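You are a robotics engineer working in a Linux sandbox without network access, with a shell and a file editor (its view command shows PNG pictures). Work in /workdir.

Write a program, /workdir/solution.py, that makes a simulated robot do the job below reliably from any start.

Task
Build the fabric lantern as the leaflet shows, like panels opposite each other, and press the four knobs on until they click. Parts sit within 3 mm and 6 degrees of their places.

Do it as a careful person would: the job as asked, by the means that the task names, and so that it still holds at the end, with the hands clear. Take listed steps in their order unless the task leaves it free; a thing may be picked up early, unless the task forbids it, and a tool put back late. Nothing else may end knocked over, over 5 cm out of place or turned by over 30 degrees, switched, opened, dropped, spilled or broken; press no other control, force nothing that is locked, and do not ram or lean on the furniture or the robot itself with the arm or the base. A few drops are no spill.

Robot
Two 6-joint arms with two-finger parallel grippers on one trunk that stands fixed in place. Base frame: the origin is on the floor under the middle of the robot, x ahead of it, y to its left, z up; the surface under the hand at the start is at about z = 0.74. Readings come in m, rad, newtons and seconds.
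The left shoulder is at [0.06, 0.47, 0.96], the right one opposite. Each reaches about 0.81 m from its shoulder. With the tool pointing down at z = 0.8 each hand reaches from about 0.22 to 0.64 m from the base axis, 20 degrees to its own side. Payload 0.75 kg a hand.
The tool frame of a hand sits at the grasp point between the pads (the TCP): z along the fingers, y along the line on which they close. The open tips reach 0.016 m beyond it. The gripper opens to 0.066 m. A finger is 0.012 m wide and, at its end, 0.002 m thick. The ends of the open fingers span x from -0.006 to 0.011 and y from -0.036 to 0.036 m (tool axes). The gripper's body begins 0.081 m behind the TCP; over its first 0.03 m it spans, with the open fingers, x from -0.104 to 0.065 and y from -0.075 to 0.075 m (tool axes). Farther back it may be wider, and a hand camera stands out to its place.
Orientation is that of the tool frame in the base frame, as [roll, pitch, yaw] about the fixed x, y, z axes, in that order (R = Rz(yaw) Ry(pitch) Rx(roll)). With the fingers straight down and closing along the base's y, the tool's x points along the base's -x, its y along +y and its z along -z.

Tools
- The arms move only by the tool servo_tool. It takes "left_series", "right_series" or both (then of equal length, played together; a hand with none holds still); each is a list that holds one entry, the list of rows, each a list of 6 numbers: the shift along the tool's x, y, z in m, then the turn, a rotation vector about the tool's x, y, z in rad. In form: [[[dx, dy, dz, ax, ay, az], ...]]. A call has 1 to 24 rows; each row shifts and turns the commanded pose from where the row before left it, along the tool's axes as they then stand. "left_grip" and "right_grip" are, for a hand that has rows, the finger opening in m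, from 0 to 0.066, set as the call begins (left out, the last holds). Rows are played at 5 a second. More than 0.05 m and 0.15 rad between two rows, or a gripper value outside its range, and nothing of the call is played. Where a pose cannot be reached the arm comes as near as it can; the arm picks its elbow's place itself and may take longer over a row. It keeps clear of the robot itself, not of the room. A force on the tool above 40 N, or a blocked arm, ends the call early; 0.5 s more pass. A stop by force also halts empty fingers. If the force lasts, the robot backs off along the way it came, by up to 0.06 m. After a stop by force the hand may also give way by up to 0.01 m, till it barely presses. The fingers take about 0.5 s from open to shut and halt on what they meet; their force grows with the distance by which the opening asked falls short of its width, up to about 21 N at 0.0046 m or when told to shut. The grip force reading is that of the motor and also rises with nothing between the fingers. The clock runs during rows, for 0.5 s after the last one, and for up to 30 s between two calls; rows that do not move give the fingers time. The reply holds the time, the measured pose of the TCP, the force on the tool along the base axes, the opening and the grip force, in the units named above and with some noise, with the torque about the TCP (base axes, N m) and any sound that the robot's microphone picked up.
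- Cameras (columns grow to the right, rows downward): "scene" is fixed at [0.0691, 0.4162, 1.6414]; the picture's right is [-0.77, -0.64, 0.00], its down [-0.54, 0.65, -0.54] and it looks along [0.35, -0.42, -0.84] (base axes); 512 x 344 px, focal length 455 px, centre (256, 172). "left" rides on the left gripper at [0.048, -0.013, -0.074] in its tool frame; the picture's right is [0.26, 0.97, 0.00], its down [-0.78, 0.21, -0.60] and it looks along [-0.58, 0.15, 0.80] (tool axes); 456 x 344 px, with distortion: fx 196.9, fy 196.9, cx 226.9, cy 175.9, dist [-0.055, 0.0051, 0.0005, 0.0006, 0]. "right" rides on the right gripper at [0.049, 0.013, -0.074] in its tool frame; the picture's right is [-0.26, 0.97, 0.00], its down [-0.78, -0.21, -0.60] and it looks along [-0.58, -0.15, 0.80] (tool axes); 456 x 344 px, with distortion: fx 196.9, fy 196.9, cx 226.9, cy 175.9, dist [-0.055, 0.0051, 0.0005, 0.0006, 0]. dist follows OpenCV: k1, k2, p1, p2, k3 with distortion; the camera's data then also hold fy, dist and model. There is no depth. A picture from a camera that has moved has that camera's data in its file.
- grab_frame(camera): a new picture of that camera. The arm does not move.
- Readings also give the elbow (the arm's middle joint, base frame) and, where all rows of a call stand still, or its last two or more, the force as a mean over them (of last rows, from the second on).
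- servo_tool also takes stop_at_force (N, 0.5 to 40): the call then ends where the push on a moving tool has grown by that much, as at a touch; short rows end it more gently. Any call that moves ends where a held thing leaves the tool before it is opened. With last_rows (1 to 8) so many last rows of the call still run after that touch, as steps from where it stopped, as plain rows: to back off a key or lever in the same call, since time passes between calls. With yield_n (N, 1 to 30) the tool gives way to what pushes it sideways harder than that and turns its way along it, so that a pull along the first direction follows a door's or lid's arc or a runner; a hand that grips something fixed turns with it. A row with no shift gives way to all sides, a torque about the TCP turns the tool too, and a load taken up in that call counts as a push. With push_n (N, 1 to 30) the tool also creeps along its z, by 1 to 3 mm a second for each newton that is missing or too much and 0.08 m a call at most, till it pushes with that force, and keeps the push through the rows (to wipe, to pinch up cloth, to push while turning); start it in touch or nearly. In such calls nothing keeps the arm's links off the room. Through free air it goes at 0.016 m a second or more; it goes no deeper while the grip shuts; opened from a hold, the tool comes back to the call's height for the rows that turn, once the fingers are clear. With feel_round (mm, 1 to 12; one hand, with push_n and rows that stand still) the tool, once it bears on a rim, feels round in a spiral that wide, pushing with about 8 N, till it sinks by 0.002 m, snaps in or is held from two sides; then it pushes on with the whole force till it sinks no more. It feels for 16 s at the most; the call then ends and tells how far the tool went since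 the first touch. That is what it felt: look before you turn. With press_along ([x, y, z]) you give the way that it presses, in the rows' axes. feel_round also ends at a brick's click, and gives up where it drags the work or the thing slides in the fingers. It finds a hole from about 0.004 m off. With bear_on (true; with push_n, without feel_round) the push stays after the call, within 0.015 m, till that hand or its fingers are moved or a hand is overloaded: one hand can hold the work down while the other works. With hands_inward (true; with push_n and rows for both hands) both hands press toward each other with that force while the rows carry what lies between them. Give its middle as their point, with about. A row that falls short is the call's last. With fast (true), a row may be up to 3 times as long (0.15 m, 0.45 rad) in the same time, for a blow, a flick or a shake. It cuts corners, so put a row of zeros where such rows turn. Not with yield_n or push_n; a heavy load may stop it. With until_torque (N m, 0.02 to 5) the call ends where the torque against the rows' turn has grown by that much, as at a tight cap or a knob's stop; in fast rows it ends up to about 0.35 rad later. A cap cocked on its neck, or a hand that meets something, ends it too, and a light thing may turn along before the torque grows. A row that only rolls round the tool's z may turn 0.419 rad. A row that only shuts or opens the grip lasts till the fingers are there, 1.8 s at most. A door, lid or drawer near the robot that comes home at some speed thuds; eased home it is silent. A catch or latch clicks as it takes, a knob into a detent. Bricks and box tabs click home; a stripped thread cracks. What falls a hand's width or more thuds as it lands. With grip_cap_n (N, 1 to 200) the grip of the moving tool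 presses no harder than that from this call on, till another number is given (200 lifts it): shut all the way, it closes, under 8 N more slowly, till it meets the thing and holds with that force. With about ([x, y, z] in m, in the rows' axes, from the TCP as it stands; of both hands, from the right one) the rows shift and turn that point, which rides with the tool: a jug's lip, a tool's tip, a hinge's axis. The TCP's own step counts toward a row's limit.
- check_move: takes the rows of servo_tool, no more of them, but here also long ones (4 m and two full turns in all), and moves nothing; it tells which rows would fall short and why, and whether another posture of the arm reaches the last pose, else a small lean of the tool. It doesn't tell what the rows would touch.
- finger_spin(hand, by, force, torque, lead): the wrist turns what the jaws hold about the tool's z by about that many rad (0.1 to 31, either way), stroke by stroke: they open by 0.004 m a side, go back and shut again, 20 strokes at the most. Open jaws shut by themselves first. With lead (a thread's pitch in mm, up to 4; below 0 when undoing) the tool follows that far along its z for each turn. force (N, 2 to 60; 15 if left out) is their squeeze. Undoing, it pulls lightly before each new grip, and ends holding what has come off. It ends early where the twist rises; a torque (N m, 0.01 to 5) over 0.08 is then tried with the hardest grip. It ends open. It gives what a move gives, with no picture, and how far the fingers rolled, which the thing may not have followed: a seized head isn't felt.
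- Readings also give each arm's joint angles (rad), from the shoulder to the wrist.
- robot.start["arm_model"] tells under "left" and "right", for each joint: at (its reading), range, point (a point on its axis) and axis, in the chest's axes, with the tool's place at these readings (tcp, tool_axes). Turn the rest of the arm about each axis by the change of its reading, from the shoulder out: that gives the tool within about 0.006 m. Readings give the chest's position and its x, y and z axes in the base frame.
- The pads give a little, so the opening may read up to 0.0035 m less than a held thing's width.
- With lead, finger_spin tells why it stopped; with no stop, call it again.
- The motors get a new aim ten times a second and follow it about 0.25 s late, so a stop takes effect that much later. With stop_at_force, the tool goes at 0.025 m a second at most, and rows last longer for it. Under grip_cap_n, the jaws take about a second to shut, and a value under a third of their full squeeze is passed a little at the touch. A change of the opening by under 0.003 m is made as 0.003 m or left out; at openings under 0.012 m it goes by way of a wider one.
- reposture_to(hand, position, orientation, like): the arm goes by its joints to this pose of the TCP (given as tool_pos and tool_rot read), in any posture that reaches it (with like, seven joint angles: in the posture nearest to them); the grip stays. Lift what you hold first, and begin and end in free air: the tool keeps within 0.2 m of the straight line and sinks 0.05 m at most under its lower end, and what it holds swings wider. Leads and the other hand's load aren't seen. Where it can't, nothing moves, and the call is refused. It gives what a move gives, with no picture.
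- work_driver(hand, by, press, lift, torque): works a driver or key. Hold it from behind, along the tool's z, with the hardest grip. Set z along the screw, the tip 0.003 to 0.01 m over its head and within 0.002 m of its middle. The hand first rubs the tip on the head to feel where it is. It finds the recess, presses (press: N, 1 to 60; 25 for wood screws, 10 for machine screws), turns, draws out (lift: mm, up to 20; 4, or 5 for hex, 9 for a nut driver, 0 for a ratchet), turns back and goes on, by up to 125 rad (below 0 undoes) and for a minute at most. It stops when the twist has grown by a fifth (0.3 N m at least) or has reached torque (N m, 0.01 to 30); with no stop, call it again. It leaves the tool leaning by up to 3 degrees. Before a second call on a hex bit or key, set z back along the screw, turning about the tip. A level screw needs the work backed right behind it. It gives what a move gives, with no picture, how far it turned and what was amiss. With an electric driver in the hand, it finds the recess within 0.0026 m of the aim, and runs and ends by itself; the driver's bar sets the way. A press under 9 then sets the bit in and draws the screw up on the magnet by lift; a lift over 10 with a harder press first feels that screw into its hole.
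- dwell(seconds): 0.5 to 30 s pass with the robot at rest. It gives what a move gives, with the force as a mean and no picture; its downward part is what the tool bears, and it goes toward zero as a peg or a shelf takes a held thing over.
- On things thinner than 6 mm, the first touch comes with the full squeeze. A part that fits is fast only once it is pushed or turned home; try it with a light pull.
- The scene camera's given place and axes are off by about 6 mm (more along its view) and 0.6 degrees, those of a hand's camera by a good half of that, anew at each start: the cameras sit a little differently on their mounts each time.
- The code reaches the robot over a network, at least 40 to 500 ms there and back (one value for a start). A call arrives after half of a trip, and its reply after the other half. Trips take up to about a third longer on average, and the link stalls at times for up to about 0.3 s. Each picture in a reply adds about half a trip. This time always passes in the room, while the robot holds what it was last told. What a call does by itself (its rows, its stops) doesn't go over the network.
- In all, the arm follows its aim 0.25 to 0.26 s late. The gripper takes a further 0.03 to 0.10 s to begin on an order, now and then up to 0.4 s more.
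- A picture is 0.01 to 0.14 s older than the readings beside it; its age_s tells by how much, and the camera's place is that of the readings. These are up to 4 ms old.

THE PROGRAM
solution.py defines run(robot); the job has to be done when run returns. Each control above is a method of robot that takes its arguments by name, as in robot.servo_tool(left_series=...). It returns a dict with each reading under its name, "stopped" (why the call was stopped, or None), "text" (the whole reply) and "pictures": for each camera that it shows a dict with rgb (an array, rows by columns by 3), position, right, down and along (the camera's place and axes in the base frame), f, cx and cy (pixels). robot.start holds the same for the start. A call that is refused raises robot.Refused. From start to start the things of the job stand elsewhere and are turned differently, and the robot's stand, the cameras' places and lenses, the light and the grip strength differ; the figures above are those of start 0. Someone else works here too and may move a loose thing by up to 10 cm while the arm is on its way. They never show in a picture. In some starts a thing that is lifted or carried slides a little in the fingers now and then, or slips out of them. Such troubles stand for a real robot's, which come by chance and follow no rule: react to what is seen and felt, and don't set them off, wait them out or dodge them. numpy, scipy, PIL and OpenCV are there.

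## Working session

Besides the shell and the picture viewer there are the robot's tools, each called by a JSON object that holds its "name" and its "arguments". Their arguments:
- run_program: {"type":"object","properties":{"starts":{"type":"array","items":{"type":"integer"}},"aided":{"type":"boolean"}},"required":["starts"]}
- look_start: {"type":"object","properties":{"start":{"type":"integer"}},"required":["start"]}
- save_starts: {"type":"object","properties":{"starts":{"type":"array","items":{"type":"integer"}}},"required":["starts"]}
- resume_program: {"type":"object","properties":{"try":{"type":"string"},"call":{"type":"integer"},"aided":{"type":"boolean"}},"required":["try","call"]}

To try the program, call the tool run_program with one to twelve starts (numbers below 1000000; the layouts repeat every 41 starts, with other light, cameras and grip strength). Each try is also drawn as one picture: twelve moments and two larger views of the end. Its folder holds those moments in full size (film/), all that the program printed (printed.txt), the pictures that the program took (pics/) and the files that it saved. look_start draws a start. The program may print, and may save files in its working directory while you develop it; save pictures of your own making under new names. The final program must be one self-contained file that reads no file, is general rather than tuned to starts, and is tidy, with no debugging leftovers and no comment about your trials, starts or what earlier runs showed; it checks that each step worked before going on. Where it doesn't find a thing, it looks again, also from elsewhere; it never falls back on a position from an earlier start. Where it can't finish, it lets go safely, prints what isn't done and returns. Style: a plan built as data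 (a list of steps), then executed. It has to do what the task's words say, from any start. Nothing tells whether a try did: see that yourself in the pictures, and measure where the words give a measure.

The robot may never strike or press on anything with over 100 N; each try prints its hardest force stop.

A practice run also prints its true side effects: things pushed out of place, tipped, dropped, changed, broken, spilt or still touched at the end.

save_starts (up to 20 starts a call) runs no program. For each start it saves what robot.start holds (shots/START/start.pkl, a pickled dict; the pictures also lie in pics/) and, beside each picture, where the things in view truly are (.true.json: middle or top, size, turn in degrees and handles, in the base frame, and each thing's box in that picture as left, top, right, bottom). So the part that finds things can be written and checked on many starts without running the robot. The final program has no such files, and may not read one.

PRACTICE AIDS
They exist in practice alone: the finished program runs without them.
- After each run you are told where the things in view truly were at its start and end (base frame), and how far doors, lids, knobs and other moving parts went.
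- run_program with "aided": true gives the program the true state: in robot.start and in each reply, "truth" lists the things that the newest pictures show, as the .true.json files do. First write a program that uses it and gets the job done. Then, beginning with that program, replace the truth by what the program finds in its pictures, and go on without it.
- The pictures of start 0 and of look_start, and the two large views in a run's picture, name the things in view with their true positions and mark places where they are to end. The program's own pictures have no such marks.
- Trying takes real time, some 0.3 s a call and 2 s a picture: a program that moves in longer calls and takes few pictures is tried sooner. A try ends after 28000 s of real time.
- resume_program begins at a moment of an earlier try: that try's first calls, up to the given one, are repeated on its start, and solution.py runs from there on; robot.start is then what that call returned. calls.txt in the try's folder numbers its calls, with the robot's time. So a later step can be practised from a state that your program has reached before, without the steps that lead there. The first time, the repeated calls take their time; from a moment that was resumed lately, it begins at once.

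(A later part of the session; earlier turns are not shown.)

View /workdir/v/a.png

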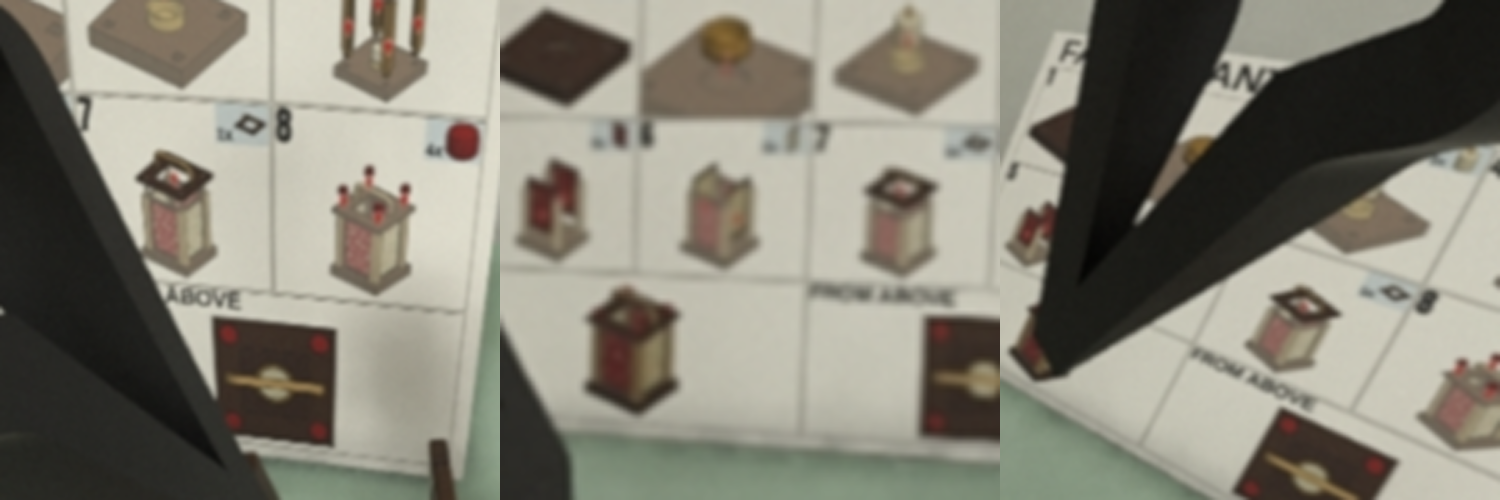

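```bash
cd /workdir; ls; ls src dev runs; wc -l src/*.py; cat src/a_geometry.py src/b_shapes.py
```

```text
dev
pics
runs
shots
solution.py
src
start0
v
dev:
cal1.pkl
cal1.py
cal2.py
cal3.py
collect.py
colour.py
dims.py
e1.py
e2.py
e3.py
e4.py
e5.py
e6.py
e7.py
e8.py
fing.pkl
fing.py
kin.py
ld.py
plot.py
sheet.py
t1.py
tools.py
truth.py
vis0.py

runs:
002_start1
005_start0
006_start0
007_start14
007_start55
008_start55
009_start55
010_start2
011_start10
011_start19
011_start2
011_start24
012_start19
012_start3
013_start3
014_start3

src:
a_geometry.py
b_shapes.py
c_picture.py
d_world.py
e_arm.py
  162 src/a_geometry.py
  135 src/b_shapes.py
   97 src/c_picture.py
  284 src/d_world.py
   99 src/e_arm.py
  777 total
"""Builds the fabric lantern with two soft arms and their hand cameras.

Every picture is matched against solid models of the parts. One Kalman filter holds the poses of the
parts together with the errors of the arms and cameras, so looking at the work also calibrates the robot.
The job itself is the list PLAN at the end of this file. Shapes are given in mm, all else in m and rad.
"""
import functools
import itertools
from collections import namedtuple

import cv2
import numpy as np
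from numpy.linalg import norm
from scipy.spatial import ConvexHull
from scipy.spatial.transform import Rotation

MM = 0.001
TABLE = 0.74
QUARTER = np.pi / 2
RANDOM = np.random.default_rng(0)


class Trouble(Exception):
    """An action did not work out; the step may be tried again."""


# ---------------------------------------------------------------------------------------------- geometry

def pose(shift=(0, 0, 0), turn=(0, 0, 0)):
    """A 4 x 4 pose from a shift and a rotation vector."""
    T = np.eye(4)
    T[:3, :3] = cv2.Rodrigues(np.array(turn, float))[0]
    T[:3, 3] = shift
    return T


def turn_x(angle):
    return pose(turn=(angle, 0, 0))


def turn_y(angle):
    return pose(turn=(0, angle, 0))


def turn_z(angle):
    return pose(turn=(0, 0, angle))


def up(height):
    return pose((0, 0, height))


def nudge(twist):
    return pose(twist[:3], twist[3:])


def twist_of(T):
    """The inverse of nudge."""
    if np.trace(T) > 3.9999:
        turn = np.array([T[2, 1] - T[1, 2], T[0, 2] - T[2, 0], T[1, 0] - T[0, 1]]) / 2
    else:
        turn = cv2.Rodrigues(T[:3, :3])[0].ravel()
    return np.concatenate([T[:3, 3], turn])


def inv(T):
    U = np.eye(4)
    U[:3, :3] = T[:3, :3].T
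    U[:3, 3] = -T[:3, 3] @ T[:3, :3]
    return U


def apply(T, points):
    return np.asarray(points) @ T[:3, :3].T + T[:3, 3]


def adjoint(T):
    """Carries a twist from the frame T into the frame that T is given in."""
    x, y, z = T[:3, 3]
    A = np.zeros((6, 6))
    A[:3, :3] = A[3:, 3:] = T[:3, :3]
    A[:3, 3:] = np.array([[0, -z, y], [z, 0, -x], [-y, x, 0]]) @ T[:3, :3]
    return A


def unit(v):
    return v / np.maximum(norm(v, axis=-1, keepdims=True), 1e-12)


def between(A, B, share):
    return A @ nudge(share * twist_of(inv(A) @ B))


def heading(T):
    return np.arctan2(T[1, 0] - T[0, 1], T[0, 0] + T[1, 1])


def tilt(T):
    return np.arccos(np.clip(T[2, 2], -1, 1))


def on_table(x, y, yaw=0.0):
    return pose((x, y, TABLE), (0, 0, yaw))


# -------------------------------------------------------------------------------------------- kinematics

UPPER_ARM, FOREARM, HAND, ELBOW_BEND = 0.30586, 0.3, 0.1998, 0.19598
JOINT_LOW = np.array([-1.2, -1.2, 0.6, -1.9, 0.2, -2.95])
JOINT_HIGH = np.array([1.7, 1.18, 2.6, 1.9, 2.13, 2.95])
TOOL_DOWN = turn_y(np.pi)


def shoulder(side):
    """side is +1 for the left arm and -1 for the right."""
    return np.array([0.06, 0.47 * side, 0.96])


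def arm_frames(side, q, stretch=(0, 0)):
    """The poses of the forearm (at the elbow) and of the tool."""
    upper = pose(shoulder(side), (0, 0, -side * q[0])) @ turn_y(q[1] + ELBOW_BEND)
    fore = upper @ pose((0, 0, UPPER_ARM + stretch[0]), (0, q[2] - ELBOW_BEND, 0))
    wrist = fore @ pose((0, 0, FOREARM + stretch[1]), (0, 0, -side * q[3])) @ turn_y(q[4])
    return fore, wrist @ pose((0, 0, HAND), (0, 0, -side * q[5]))


def forward(side, q):
    return arm_frames(side, q)[1]


def inverse(side, T, stretch=(0, 0)):
    """The joint angles for a tool pose; the elbow is straight where the pose is too far away."""
    upper, fore = UPPER_ARM + stretch[0], FOREARM + stretch[1]
    wrist = T[:3, 3] - HAND * T[:3, 2] - shoulder(side)
    span = np.clip(norm(wrist), 0.05, upper + fore - 1e-6)
    swing = np.arctan2(wrist[1], wrist[0])
    lean = np.arccos(unit(wrist)[2]) - np.arccos((upper**2 + span**2 - fore**2) / (2 * upper * span))
    bend = np.arccos((span**2 - upper**2 - fore**2) / (2 * upper * fore))
    M = turn_y(-lean - bend) @ turn_z(-swing) @ T
    return np.array([-side * swing, lean - ELBOW_BEND, bend + ELBOW_BEND, -side * np.arctan2(M[1, 2], M[0, 2]),
                     tilt(M), -side * np.arctan2(M[2, 1], -M[2, 0])])


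def within_limits(q):
    return np.all(q > JOINT_LOW) and np.all(q < JOINT_HIGH)


def derivative(function, x):
    """The twists, in its own frame, by which the pose function(x) moves with each entry of x."""
    back = inv(function(x))
    return np.array([twist_of(back @ function(x + step)) for step in 1e-6 * np.eye(len(x))]).T * 1e6


def gravity_load(side, q):
    """Roughly the torque of the arm's own weight on each joint."""
    pitch = q[1] + q[2]
    hand = 0.7 * (np.sin(pitch) * np.cos(q[4]) + np.cos(pitch) * np.sin(q[4]) * np.cos(q[3]))
    elbow = 3.3 * np.sin(pitch) + hand
    roll = -0.7 * np.sin(pitch) * np.sin(q[4]) * np.sin(q[3])
    wrist = 0.7 * (np.cos(pitch) * np.sin(q[4]) + np.sin(pitch) * np.cos(q[4]) * np.cos(q[3]))
    return np.array([0, 6.0 * np.sin(q[1] + ELBOW_BEND) + elbow, elbow, roll, wrist, 0])


# ------------------------------------------------------------------------------------------------ shapes

GREEN, BLACK, WALNUT, PALE, RED, BRASS, WHITE, CREAM, LIGHT = range(9)
TENON, SOCKET, BASE_TOP, POST_LENGTH, PIN, PLATE, HANDLE = 16, 50, 24, 140, 19, 8, 50


def box(x, y, low, high, at=(0, 0), bevel=0):
    """The corners of a box with half widths x and y."""
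    corners = np.array(list(itertools.product((-1, 1), repeat=3)))
    half = np.array([x, y, (high - low) / 2])
    cuts = bevel * (1 - np.eye(3)) if bevel else [0]
    return np.vstack([corners * (half - cut) for cut in cuts]) + [*at, (high + low) / 2]


def lathe(*profile, at=(0, 0), sides=16):
    """The corners of an upright round body with the given (radius, height) profile."""
    angles = (np.arange(sides) + 0.5) * 2 * np.pi / sides
    grow = 1 / np.sinc(1 / sides) ** 2
    return np.array([[at[0] + grow * r * np.cos(a), at[1] + grow * r * np.sin(a), z]
                     for r, z in profile for a in angles])


class Solid:
    """A convex body with convex holes. A rough one hides things, but its outline is not measured."""

    def __init__(self, material, *corners, holes=(), rough=False):
        self.material, self.rough = material, rough
        self.holes = [Solid(material, hole) for hole in holes]
        self.corners = np.vstack(corners) * MM
        self.middle = (self.corners.min(0) + self.corners.max(0)) / 2
        self.radius = norm(self.corners - self.middle, axis=1).max()
        hull = ConvexHull(self.corners)
        self.planes, face = np.unique(hull.equations.round(7), axis=0, return_inverse=True)
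        face = face.ravel()
        self.edges = np.array([[*np.delete(hull.simplices[i], k), face[i], face[j]]
                               for (i, k), j in np.ndenumerate(hull.neighbors) if face[i] < face[j]])

    def heights(self, points):
        """How far points lie outside of each face."""
        return points @ self.planes[:, :3].T + self.planes[:, 3]

    def crossing(self, eye, rays):
        """The nearness (1 / depth) at which rays enter and leave, and the face they enter by."""
        height = self.heights(eye) + 1e-12
        near = rays @ (self.planes[:, :3].T / -height)
        entering = np.where(height > 0, near, np.inf)
        return entering.min(1), np.where(height < 0, near, 0).max(1).clip(0), entering.argmin(1)

    def hit(self, eye, rays):
        """The nearness of the surface along rays (0 for a miss) and its normal (0 inside a hole)."""
        near, far, face = self.crossing(eye, rays)
        normal = self.planes[face, :3]
        for hole in self.holes:
            enter, leave, _ = hole.crossing(eye, rays)
            inside = (enter * 1.0001 >= near) & (near > leave)
            near[inside], normal[inside] = leave[inside], 0
        return np.where((near > far * 1.0001) & (near < np.inf), near, 0), normal

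    def edges_from(self, eye):
        """The ends of the edges that may show from the eye: outline, sharp creases and rims of holes."""
        front = self.heights(eye) > 0
        a, b = self.edges[:, 2:].T
        show = (front[a] != front[b]) | (front[a] & self.sharp())
        return np.vstack([self.corners[self.edges[show, :2]]] +
                         [hole.corners[hole.edges[hole.sharp(), :2]] for hole in self.holes])

    def sharp(self):
        return (self.planes[self.edges[:, 2], :3] * self.planes[self.edges[:, 3], :3]).sum(1) < 0.3

    def wire(self, step):
        """Points along all edges."""
        return np.vstack([np.linspace(a, b, int(norm(b - a) / step) + 2) for a, b in self.corners[self.edges[:, :2]]])


class Kind:
    """A rigid shape that looks the same in `folds` turns about its z axis (0: in any turn)."""

    def __init__(self, name, folds, *solids, step=6 * MM):
        self.name, self.folds, self.solids = name, folds, solids
        wire = np.vstack([solid.wire(step) for solid in solids])
        self.points = wire[np.unique((wire / step * 2).round(), axis=0, return_index=True)[1]]
        self.middle = (wire.min(0) + wire.max(0)) / 2
        self.radius = norm(wire - self.middle, axis=1).max()


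CORNERS = [(-SOCKET, -SOCKET), (SOCKET, -SOCKET), (SOCKET, SOCKET), (-SOCKET, SOCKET)]
BASE = Kind("base", 4, Solid(WALNUT, box(68, 68, 0, BASE_TOP), holes=[
    lathe((23, 18), (23, BASE_TOP), sides=24), *(box(6.4, 6.4, 7, BASE_TOP, at) for at in CORNERS)]))
CUP = Kind("cup", 0, Solid(BRASS, lathe((20, 0), (22, 2), (22, 20), sides=24),
                           holes=[lathe((18.7, 3), (18.7, 20), sides=24)]))
CANDLE = Kind("candle", 0, Solid(WHITE, lathe((16, 0), (17.9, 2), (17.9, 38.5), sides=24)),
              Solid(BRASS, lathe((2, 38.5), (5, 46), (1, 59), sides=6), rough=True))
KNOB = Kind("knob", 0, Solid(RED, lathe((10, 0), (10.8, 2), (10.8, 14), (6, 17), (1, 18)),
                             holes=[lathe((4.5, 0), (4.5, 12), sides=8)]))
POST = Kind("post", 1,
            Solid(PALE, box(9, 9, 0, POST_LENGTH),
                  holes=[box(2.25, 3, 0, POST_LENGTH, (6.75, 0)), box(3, 2.25, 0, POST_LENGTH, (0, 6.75))]),
            Solid(PALE, box(6, 6, 1.2 - TENON, 0), box(4.8, 4.8, -TENON, 0)),
            Solid(PALE, lathe((4, POST_LENGTH), (4, POST_LENGTH + 15.5), (2.6, POST_LENGTH + PIN), sides=12)))
RED_PANEL, CREAM_PANEL = (
    Kind(name, 2, Solid(WALNUT, box(45, 2.5, 0, 139, bevel=0.8), holes=[box(37, 2.5, 8, 131)]),
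         Solid(fabric, box(37, 0.5, 8, 131)))
    for name, fabric in (("red panel", RED), ("cream panel", CREAM)))
TOP = Kind("top frame", 2,
           Solid(WALNUT, box(68, 68, 0, PLATE), holes=[
               box(37, 37, 0, PLATE), *(lathe((4.7, 0), (4.7, PLATE), at=at, sides=12) for at in CORNERS)]),
           Solid(PALE, lathe((4.9, -36), (4.9, 36), at=(HANDLE, 0), sides=12)[:, ::-1]),
           *(Solid(PALE, lathe((9, PLATE), (6, 46), at=(50 * end, 0), sides=8),
                   box(6, 5, 45, 56, (42 * end, 0)), rough=True) for end in (-1, 1)))
POST_RACK = Kind("post rack", 2, Solid(PALE, box(105, 30, 0, 24)))
PANEL_RACK = Kind("panel rack", 2, Solid(PALE, box(100, 55, 0, 24)))
LEAFLET = Kind("leaflet", 1, Solid(WHITE, box(210, 1, 0, 1, (0, -95)), box(210, 1, 264, 265, (0, 57))),
               Solid(WHITE, box(200, 90, 0, 1, (0, 6)), box(200, 1, 240, 241, (0, 57)), rough=True), step=0.02)
STAND = Kind("robot's stand", 1, Solid(BLACK, box(200, 620, 40, 112, (-10, 0)), rough=True), step=0.05)
FOREARM_SHAPE = Kind("forearm", 1, Solid(BLACK, box(38, 38, -30, 330), rough=True), step=0.025)
GRIPPER_BODY = Kind("gripper", 1, Solid(BLACK, box(33, 76, -112, -74), rough=True),
                    Solid(BLACK, box(18, 30, -120, -62, (52, 0)), rough=True),
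                    Solid(BLACK, box(38, 28, -150, -81, (-68, 0)), rough=True),
                    Solid(BLACK, box(38, 42, -220, -100), rough=True), step=0.012)
FINGER_HULL = [(-3.5, 0, 17), (8.5, 0, 17), (-3.5, 3, 17), (8.5, 3.5, 17), (-21.5, 4, -35), (-21.5, 22, -35),
               (16, 18, -18), (28, 4, -42), (28, 30, -42), (-30, 4, -70), (-30, 32, -70), (28, 32, -70), (28, 8, -70)]
FINGER_EDGES = [(-2.2, 0, 16.4), (-20.47, 5.05, -35), (7.7, 0, 16.4), (7.6, 2.53, 16.4), (14.72, 16.99, -18)]
GRIP_POINT = pose((2.7 * MM, 0, 14 * MM))


def finger_shapes(corners, opening, rough):
    finger = np.array(corners) + [0, opening / MM / 2, 0]
    return Kind("fingers", 1, *(Solid(BLACK, finger * [1, sign, 1], rough=rough) for sign in (1, -1)))


@functools.lru_cache(maxsize=None)
def finger_hull(opening_mm):
    return finger_shapes(FINGER_HULL, max(opening_mm, 0) * MM, True)
```

```bash
cd /workdir; cat src/c_picture.py src/d_world.py src/e_arm.py
```

```text
# ---------------------------------------------------------------------------------------------- pictures

# Colours relative to the table, as logarithms of red / green, green / blue and brightness:
# the material, the means, the spreads, and the correlations of the pairs 0-1, 0-2 and 1-2.
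COLOURS = [
    (GREEN, (0.001, 0.013, -0.19), (0.020, 0.022, 0.19), (0.24, -0.12, -0.47)),
    (GREEN, (0.002, -0.010, 0.05), (0.011, 0.016, 0.10), (-0.31, 0.21, -0.53)),
    (BLACK, (0.114, -0.037, -1.40), (0.030, 0.039, 0.22), (-0.14, -0.20, -0.24)),
    (WALNUT, (0.315, 0.082, -0.94), (0.058, 0.064, 0.29), (0.49, -0.27, -0.70)),
    (WALNUT, (0.305, 0.021, -0.57), (0.049, 0.056, 0.20), (0.91, -0.56, -0.62)),
    (PALE, (0.330, 0.298, -0.57), (0.032, 0.053, 0.24), (0.40, -0.47, -0.57)),
    (PALE, (0.348, 0.226, -0.26), (0.022, 0.030, 0.21), (0.37, -0.55, -0.12)),
    (RED, (0.925, -0.007, -0.68), (0.184, 0.069, 0.35), (0.30, -0.37, -0.86)),
    (RED, (1.449, 0.019, -1.50), (0.366, 0.101, 0.33), (-0.62, -0.74, 0.24)),
    (BRASS, (0.360, 0.763, -0.39), (0.050, 0.100, 0.28), (0.89, -0.80, -0.73)),
    (BRASS, (0.435, 1.164, -1.05), (0.155, 0.384, 0.37), (0.89, -0.78, -0.75)),
    (WHITE, (0.124, 0.011, 0.13), (0.017, 0.049, 0.31), (-0.46, 0.46, -0.92)),
    (CREAM, (0.251, 0.152, -0.58), (0.050, 0.049, 0.24), (0.74, -0.63, -0.67)),
]
LENS = np.array([-0.055, 0.0051, 0.0005, 0.0006, 0])


def blur(image, sigma):
    return cv2.GaussianBlur(image, (0, 0), sigma)


def sample(image, pixels, how=cv2.INTER_LINEAR):
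    """The image's values at an array of pixels, shaped (n, 2) or (m, n, 2)."""
    grid = np.float32(pixels.reshape(len(pixels), -1, 2))
    values = cv2.remap(image, grid, None, how, borderMode=cv2.BORDER_REPLICATE)
    return values.reshape(pixels.shape[:-1] + image.shape[2:])


class Picture:
    """A picture with its lens and, in cues, a map for each material of how much a pixel looks like it."""

    def __init__(self, data, table_colour):
        self.rgb = blur(np.float32(data["rgb"]), 0.7)
        self.size = np.array(self.rgb.shape[1::-1])
        self.focal, self.centre = data["f"], np.array([data["cx"], data["cy"]]) - 0.5
        self.lens = np.array(data.get("dist", LENS), float)
        colour = blur(self.rgb, 0.5) + 6
        red, green, blue = cv2.split(colour)
        greenish = (green > 1.05 * red) & (green > 1.06 * blue) & (green > 70)
        self.table_colour = np.median(colour[greenish], 0) if greenish.mean() > 0.04 else table_colour
        red, green, blue = cv2.split(np.log(colour / np.float32(self.table_colour)))
        self.features = np.dstack([red - green, green - blue, (red + green + blue) / 3])
        odds = np.zeros((LIGHT, *red.shape), np.float32)
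        for material, mean, spread, (ab, ac, bc) in COLOURS:
            root = np.linalg.cholesky(np.array([[1, ab, ac], [ab, 1, bc], [ac, bc, 1]]) * np.outer(spread, spread))
            off = cv2.transform(self.features - np.float32(mean), np.linalg.inv(root))
            odds[material] += (1 + cv2.transform(off * off, np.ones((1, 3))) / 7) ** -5 / np.prod(np.diag(root))
        self.cues = np.concatenate([odds / (odds.sum(0) + 1e-9), self.features[None, ..., 2]])

    def project(self, points):
        depth = np.maximum(points[..., 2], 1e-3)
        x, y = (points[..., 0] / depth).clip(-3, 3), (points[..., 1] / depth).clip(-3, 3)
        k1, k2, p1, p2 = self.lens[:4]
        r = np.minimum(x * x + y * y, 4)
        gain = 1 + r * (k1 + k2 * r) + 2 * (p1 * y + p2 * x)
        return np.stack([x * gain + p2 * r, y * gain + p1 * r], -1) * self.focal + self.centre

    def rays(self, pixels):
        rays = np.ones((len(pixels), 3))
        rays[:, :2] = (pixels - self.centre) / self.focal
        for _ in range(5):
            rays[:, :2] += (pixels - self.project(rays)) * 1.08 / self.focal
        return rays

    def shows(self, pixels, border=3):
        return np.all((pixels > border) & (pixels < self.size - 1 - border), -1)

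    def cue(self, materials, pixels):
        """The value of each pixel in the map of its own material."""
        pixels = pixels.clip(0, self.size - 1)
        pixels[..., 1] += self.size[1] * materials
        return sample(self.cues.reshape(-1, self.size[0]), pixels)

    def find_edges(self, pixels, normals, materials, reach):
        """Along each normal, the offset and the strength of the edge at which the material ends."""
        steps = np.arange(-np.ceil(reach) - 2, np.ceil(reach) + 2.1, 0.5)
        line = pixels[:, None] + steps[:, None] * normals[:, None]
        along = normals[:, None, ::-1] * [1, -1]
        colour = sum(sample(self.rgb, line + k * along, cv2.INTER_CUBIC) for k in (-1, 0, 1)) / 3
        cue = self.cue(materials[:, None], line)
        slope = norm(colour[:, 4:-2] - colour[:, 2:-4], axis=2)
        before, here, after = slope[:, :-2], slope[:, 1:-1], slope[:, 2:]
        green = sample(self.cues[GREEN], line) * (materials[:, None] != LIGHT)
        fall = np.maximum(cue[:, :-8] - cue[:, 8:], (green[:, 8:] - green[:, :-8]) * (cue.max(1)[:, None] > 0.3))
        merit = np.sqrt(here) * fall.clip(0, 0.6) * np.exp(-0.5 * (steps[4:-4] / reach) ** 2)
        merit *= (here >= before) & (here >= after) & (fall > 0.15) & (here > 5)
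        best = np.arange(len(pixels)), merit.argmax(1)
        bend = np.minimum(before[best] - 2 * here[best] + after[best], -1e-6)
        offset = steps[4:-4][best[1]] + 0.25 * ((before[best] - after[best]) / bend).clip(-1, 1)
        return offset, here[best] * (merit[best] > 0)


# ------------------------------------------------------------------------------------- model of the scene

def spread(across, height, lean, yaw):
    """Standard deviations of a pose from lengths in mm and angles in rad."""
    return np.array([across * MM, across * MM, height * MM, lean, lean, yaw])


class Frame:
    """A pose relative to a parent frame, with its share of the filter's state."""

    def __init__(self, world, parent, local, deviation):
        self.world, self.parent, self.local = world, parent, local
        self.slot = world.allot(self, deviation)

    @property
    def pose(self):
        return self.parent.pose @ self.local if self.parent else self.local

    def own_motion(self):
        return np.eye(6)

    def motion(self):
        """The frame's twist in the robot's base frame for each entry of the state."""
        J = self.parent.motion() if self.parent else np.zeros((6, len(self.world.covariance)))
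        J[:, self.slot] = adjoint(self.pose) @ self.own_motion()
        return J

    def correct(self, change):
        self.local = self.local @ nudge(change)

    def rides_on(self, frame):
        return self is frame or (self.parent is not None and self.parent.rides_on(frame))

    def loosen(self, deviation, about=None):
        """Admits that the frame may have moved; the deviations hold in the world pose `about`."""
        A = np.diag(deviation) if about is None else adjoint(inv(self.pose) @ about) * deviation
        self.world.covariance[self.slot, self.slot] += A @ A.T

    def attach(self, parent, deviation, local=None, about=None):
        """Makes the frame ride on a new parent, where it is now or at the given local pose."""
        if local is None:
            local = inv(parent.pose) @ self.pose if parent else self.pose
        self.parent, self.local = parent, local
        self.world.fade(self, 0)
        self.loosen(deviation, about)


class Thing(Frame):
    def __init__(self, world, kind, parent, local, deviation):
        super().__init__(world, parent, local, deviation)
        self.kind, self.seen, self.sightings, self.misses = kind, -1, 0, 0

    @property
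    def middle(self):
        return apply(self.pose, self.kind.middle)


Body = namedtuple("Body", "kind pose")
Outline = namedtuple("Outline", "points directions materials share")
Match = namedtuple("Match", "pose information quality count share")


def cast(bodies, rays):
    """What rays from the origin meet first: its nearness, body, material, normal and roughness."""
    count = len(rays)
    near, owner, material = np.zeros(count), np.full(count, -1), np.full(count, GREEN)
    normal, rough = np.zeros((count, 3)), np.zeros(count, bool)
    directions = unit(rays)
    for number, (kind, T) in enumerate(bodies):
        eye = inv(T)[:3, 3]
        for solid in kind.solids:
            middle = apply(T, solid.middle)
            tangent = middle @ middle - solid.radius**2
            some = np.flatnonzero(directions @ middle > (np.sqrt(tangent) if tangent > 0 else -1))
            if len(some):
                nearness, normals = solid.hit(eye, rays[some] @ T[:3, :3])
                first = nearness > near[some]
                some = some[first]
                near[some], normal[some] = nearness[first], normals[first] @ T[:3, :3].T
                owner[some], material[some], rough[some] = number, solid.material, solid.rough
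    return near, owner, material, normal, rough


class Matcher:
    """Fits one shape to a picture. All poses are in the camera's frame; others are the bodies around it."""

    def __init__(self, picture, upward, kind, others, riders=()):
        self.picture, self.upward, self.kind, self.others, self.riders = picture, upward, kind, others, riders

    def bodies(self, X):
        return [Body(self.kind, X), *(Body(kind, X @ T) for kind, T in self.riders), *self.others]

    def place(self, X, points, directions):
        """The pixels of edge points and the normals of the edges there."""
        pixels = self.picture.project(apply(X, points))
        along = unit(self.picture.project(apply(X, points + 1e-5 * directions)) - pixels)
        return pixels, along[:, ::-1] * [1, -1]

    def outline(self, X):
        """Points on those edges that should show; their material lies against the normal."""
        eye = inv(X)[:3, 3]
        ends = np.vstack([solid.edges_from(eye) for solid in self.kind.solids if not solid.rough])
        sights = unit(ends - eye)
        length = norm(sights[:, 1] - sights[:, 0], axis=1) * self.picture.focal
        counts = np.where(length > 0.7, np.maximum(length / 3, 1), 0).astype(int)
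        if not counts.any():
            return None
        shares = np.concatenate([(np.arange(n) + 0.5) / n for n in counts if n])
        starts, spans = np.repeat(ends[:, 0], counts, 0), np.repeat(ends[:, 1] - ends[:, 0], counts, 0)
        points, directions = starts + shares[:, None] * spans, unit(spans)
        unhidden = cast([Body(self.kind, X)], apply(X, points))[0] < 1.002
        pixels, normals = self.place(X, points, directions)
        keep = unhidden & self.picture.shows(pixels) & (apply(X, points)[:, 2] > 0.02)
        if keep.sum() < 6:
            return None
        points, directions, pixels, normals = points[keep], directions[keep], pixels[keep], normals[keep]
        probes = np.vstack([pixels + k * normals for k in (-2, -0.5, 0.5, 2)])
        near, owner, material, facing, rough = (
            a.reshape(4, len(points), *a.shape[1:]) for a in cast(self.bodies(X), self.picture.rays(probes)))
        depth = apply(X, points)[:, 2]
        clear = ~((owner > 0) & (near * (depth - 0.008) > 1)).any(0)
        shade = np.where(facing.any(2), 0.6 + 0.4 * (facing @ self.upward), 0.2)
        even = (material[0] == material[1]) & (material[2] == material[3]) & ~rough.any(0)
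        border = (material[1] != material[2])
        step = shade[1] - shade[2]
        crease = ~border & (abs(step) > 0.3) & (abs(shade[0] - shade[3] - step) < 0.2)
        flip = np.where(border, owner[1] != 0, step < 0)
        materials = np.where(border, np.where(flip, material[2], material[1]), LIGHT)
        directions[flip] *= -1
        keep = clear & even & (border | crease) & (owner[1:3] == 0).any(0)
        if keep.sum() < 6:
            return None
        return Outline(points[keep], directions[keep], materials[keep], clear.sum() / unhidden.sum())

    def slopes(self, X, points, normals):
        """How far each point moves along its normal, in pixels, for each twist of the shape."""
        moved = np.array([apply(X @ nudge(step), points) for step in np.vstack([np.zeros(6), 1e-6 * np.eye(6)])])
        pixels = self.picture.project(moved)
        return ((pixels[1:] - pixels[0]) * normals).sum(2).T * 1e6

    def search(self, X, outline, covariance):
        """The twist, drawn from ever narrower distributions, that lays the outline on its material."""
        some = RANDOM.permutation(len(outline.points))[:100]
        points, materials = outline.points[some], outline.materials[some]
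        _, normals = self.place(X, points, outline.directions[some])
        root = np.linalg.cholesky(covariance)
        slopes = self.slopes(X, points, normals) @ root
        draws = np.vstack([np.zeros(6), 1.3 * RANDOM.normal(size=(500, 6))])
        width = np.sqrt((slopes**2).sum(1).mean())
        for _ in range(2 + int(np.log2(max(width, 1)))):
            twists = draws @ root.T
            moved = points + twists[:, None, :3] + np.cross(twists[:, None, 3:], points)
            pixels = self.picture.project(np.float32(apply(X, moved)))
            falls = [self.picture.cue(materials, pixels - k * normals) - self.picture.cue(materials, pixels + k * normals)
                     for k in (1.5, np.clip(width / 2, 3, 8))]
            score = np.clip(falls, -0.2, 0.8).mean((0, 2)) - 0.004 * (draws**2).sum(1)
            best = draws[np.argsort(-score)[:10]]
            width /= 2
            narrow = np.linalg.inv(4 * np.eye(6) + slopes.T @ slopes * 6 / len(slopes) / width**2)
            draws = np.vstack([best, best.repeat(20, 0) + RANDOM.normal(size=(200, 6)) @ np.linalg.cholesky(narrow).T])
        return root @ best[0]

    def fit(self, X, covariance):
        """The best match near the pose X, or None where too little of the shape can be seen."""
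        outline = self.outline(X)
        if outline is None:
            return None
        covariance = covariance + 1e-12 * np.eye(6)
        normals = self.place(X, *outline[:2])[1]
        slopes = self.slopes(X, outline.points, normals)
        twist = np.zeros(6)
        if ((slopes @ covariance) * slopes).sum(1).mean() > 1:
            twist = self.search(X, outline, covariance)
            outline = self.outline(X @ nudge(twist)) or outline
        prior = np.linalg.inv(covariance)
        for reach in (3, 2, 1.5):
            pixels, normals = self.place(X @ nudge(twist), *outline[:2])
            offset, strength = self.picture.find_edges(pixels, normals, outline.materials, reach)
            slopes, change = self.slopes(X @ nudge(twist), outline.points, normals), np.zeros(6)
            for scale in np.array([1, 0.6, 0.4, 0.3]) * reach:
                miss = offset - slopes @ change
                weight = strength**2 / (strength**2 + 15**2) / (1 + (miss / scale) ** 2) ** 2 / 0.5**2
                information = slopes.T * weight @ slopes
                change = np.linalg.solve(prior + information, slopes.T @ (weight * offset) - prior @ twist)
            twist = twist_of(nudge(twist) @ nudge(change))
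        worth = np.where(outline.materials == LIGHT, 0.3, 1)
        found = (strength > 0) & (abs(offset - slopes @ change) < 1)
        self.last = outline, found
        return Match(X @ nudge(twist), information, worth[found].sum() / worth.sum(), worth.sum(), outline.share)


class World:
    """All frames with their joint covariance, and the things that are known to be there."""

    def __init__(self):
        self.covariance = np.zeros((0, 0))
        self.frames, self.things, self.arms = [], [], []
        self.looks = 0

    def allot(self, frame, deviation):
        slot = slice(len(self.covariance), len(self.covariance) + len(deviation))
        self.covariance = np.pad(self.covariance, (0, len(deviation)))
        self.covariance[slot, slot] = np.diag(np.square(deviation))
        self.frames.append(frame)
        return slot

    def fade(self, frame, keep):
        self.covariance[frame.slot] *= keep
        self.covariance[:, frame.slot] *= keep

    def add(self, kind, parent, local, deviation):
        self.things.append(Thing(self, kind, parent, local, deviation))
        return self.things[-1]

    def forget(self, thing):
        self.things = [other for other in self.things if not other.rides_on(thing)]

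    def all(self, *kinds):
        return [thing for thing in self.things if thing.kind in kinds]

    def relation(self, frame, viewer):
        """The frame's pose as the viewer has it, that pose's slopes by the state, and its covariance."""
        H = adjoint(inv(frame.pose)) @ (frame.motion() - viewer.motion())
        return inv(viewer.pose) @ frame.pose, H, H @ self.covariance @ H.T

    def absorb(self, frame, camera, match):
        """The Kalman update for a measured pose of the frame in the camera."""
        floor = np.diag(np.repeat([0.0005 * norm(match.pose[:3, 3]), 0.001], 3) ** 2)
        information = np.linalg.solve(np.eye(6) + match.information @ floor, match.information)
        total = np.zeros(len(self.covariance))
        for _ in range(3):
            X, H, S = self.relation(frame, camera)
            gain = self.covariance @ H.T @ np.linalg.solve(np.eye(6) + information @ S, information)
            change = gain @ (twist_of(inv(X) @ match.pose) + H @ total) - total
            total += change
            for each in self.frames:
                each.correct(change[each.slot])
            if abs(change).max() < 0.004:
                break
        self.covariance -= gain @ H @ self.covariance
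        self.covariance = (self.covariance + self.covariance.T) / 2

    def matcher(self, arm, picture, kind, leave_out=None, riders=()):
        back = inv(arm.camera.pose)
        bodies = [Body(thing.kind, thing.pose) for thing in self.things if thing is not leave_out]
        bodies += arm.bodies()[:1] + arm.other.bodies()
        return Matcher(picture, back[:3, 2], kind, [Body(k, back @ T) for k, T in bodies], riders)

    def track(self, arm, picture, thing):
        """Measures a known thing anew, or counts a miss where it should show and does not."""
        X, _, S = self.relation(thing, arm.camera)
        matcher = self.matcher(arm, picture, thing.kind, thing)
        match = matcher.fit(X, S)
        if match is None or match.count < 10:
            return
        if match.quality < 0.7:
            play = spread(6, 6, 0.08, 0.08) if thing.parent else spread(8, 0, 0, 0.08)
            play[5] *= thing.kind.folds > 0
            A = adjoint(pose(thing.kind.middle)) * play
            wider = matcher.fit(X, S + A @ A.T)
            if wider.quality > max(0.7, match.quality + 0.2) and wider.share > 0.3:
                thing.loosen(play, thing.pose @ pose(thing.kind.middle))
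                match = wider
        thing.match = match
        if match.quality > 0.55 + 0.25 * (match.share < 0.3):
            self.absorb(thing, arm.camera, match)
            thing.seen, thing.sightings, thing.misses = self.looks, thing.sightings + 1, 0
        elif match.share > 0.5 and match.quality < 0.4:
            thing.misses += 1

    def observe(self, arm, picture):
        self.looks += 1
        if arm.opening > 15 * MM:
            X, _, S = self.relation(arm.hand, arm.camera)
            match = Matcher(picture, np.zeros(3), finger_shapes(FINGER_EDGES, arm.opening, False), []).fit(X, S)
            arm.hand.match = match
            if match and match.quality > 0.4:
                arm.finger_looks += 1
                self.absorb(arm.hand, arm.camera, match._replace(information=match.information / arm.finger_looks))
        eye = arm.camera.pose[:3, 3]
        for thing in sorted(self.things, key=lambda t: norm(t.middle - eye) / t.kind.radius):
            self.track(arm, picture, thing)


# -------------------------------------------------------------------------------------------------- arms

WANDER = spread(0.35, 0.35, 0.0015, 0.0015)


class Linkage(Frame):
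    """An arm's joints. Its state: the offsets of the joints and of the mount, flex under load, link lengths."""

    def __init__(self, world, side):
        deviation = [*[0.02] * 3, *[0.045] * 3, *spread(5, 5, 0.008, 0), 0, 0.0015, 0.003, 0.02, 0.02, 0, 1.5 * MM, 1.5 * MM]
        super().__init__(world, None, np.eye(4), deviation)
        self.side, self.q, self.errors, self.slopes = side, np.zeros(6), np.zeros(len(deviation)), None

    def mount(self, errors):
        return pose(shoulder(self.side)) @ nudge(errors[6:12]) @ pose(-shoulder(self.side))

    def offsets(self, q, errors):
        return errors[:6] + errors[12:18] * gravity_load(self.side, q)

    def frames(self, q, errors):
        return self.mount(errors) @ arm_frames(self.side, q + self.offsets(q, errors), errors[18:])

    def solve(self, T):
        q = inverse(self.side, inv(self.mount(self.errors)) @ T, self.errors[18:])
        return q - self.offsets(q - self.errors[:6], self.errors)

    def move(self, q):
        self.q, self.slopes = q, None
        self.correct(0)

    def correct(self, change):
        self.errors += change
        self.local = self.frames(self.q, self.errors)[1]

    def own_motion(self):
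        if self.slopes is None:
            self.slopes = derivative(lambda errors: self.frames(self.q, errors)[1], self.errors)
        return self.slopes


class Arm:
    """One arm. Joint angles q are as the motors read them; poses are where the hand truly is."""

    def __init__(self, robot, world, name):
        self.robot, self.world, self.name, self.side = robot, world, name, 1 if name == "left" else -1
        self.links = Linkage(world, self.side)
        self.flange = Frame(world, self.links, np.eye(4), spread(1, 1.5, 0.004, 0))
        self.hand = Frame(world, self.flange, np.eye(4), WANDER)
        self.read(robot.start)
        self.mounts = [inv(self.reading) @ self.camera_reading(robot.start["pictures"][name])]
        self.camera = Frame(world, self.hand, self.mounts[0], spread(3, 4, 0.005, 0.005))
        self.table_colour, self.finger_looks = np.array([135, 152, 130]), 0
        world.arms.append(self)

    @property
    def other(self):
        return next(arm for arm in self.world.arms if arm is not self)

    @property
    def q(self):
        return self.links.q

    def bodies(self, q=None, opening=None):
        """Fingers, gripper and forearm."""
        fore, tool = self.links.frames(self.q if q is None else q, self.links.errors)
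        hand = tool @ self.flange.local @ self.hand.local
        fingers = finger_hull(round((self.opening if opening is None else opening) / MM))
        return [Body(fingers, hand), Body(GRIPPER_BODY, hand), Body(FOREARM_SHAPE, fore)]

    @staticmethod
    def camera_reading(data):
        axes = np.array([data["right"], data["down"], data["along"]]).T
        return pose(data["position"], Rotation.from_matrix(axes).as_rotvec())

    def read(self, reply):
        turn = Rotation.from_euler("xyz", reply[self.name + "_tool_rot"]).as_rotvec()
        self.reading = pose(reply[self.name + "_tool_pos"], turn)
        self.opening = reply[self.name + "_opening"]
        self.arrive(self.reading)

    def arrive(self, reading):
        """Takes over a reading. What the arm's model does not explain is forgotten as the arm moves on."""
        q = inverse(self.side, reading)
        keep = 0.95 * np.exp(-norm(q - self.q) / 0.5)
        self.links.move(q)
        self.hand.local = nudge(keep * twist_of(self.hand.local))
        self.world.fade(self.hand, keep)
        self.hand.loosen(WANDER * np.sqrt(1 - keep**2), self.hand.pose @ up(-0.1))

    def see(self, data):
        reading = self.camera_reading(data)
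        self.mounts.append(inv(self.reading) @ reading)
        self.arrive(reading @ inv(np.mean(self.mounts, 0)))
        picture = Picture(data, self.table_colour)
        self.table_colour = picture.table_colour
        self.world.observe(self, picture)
        return picture
```

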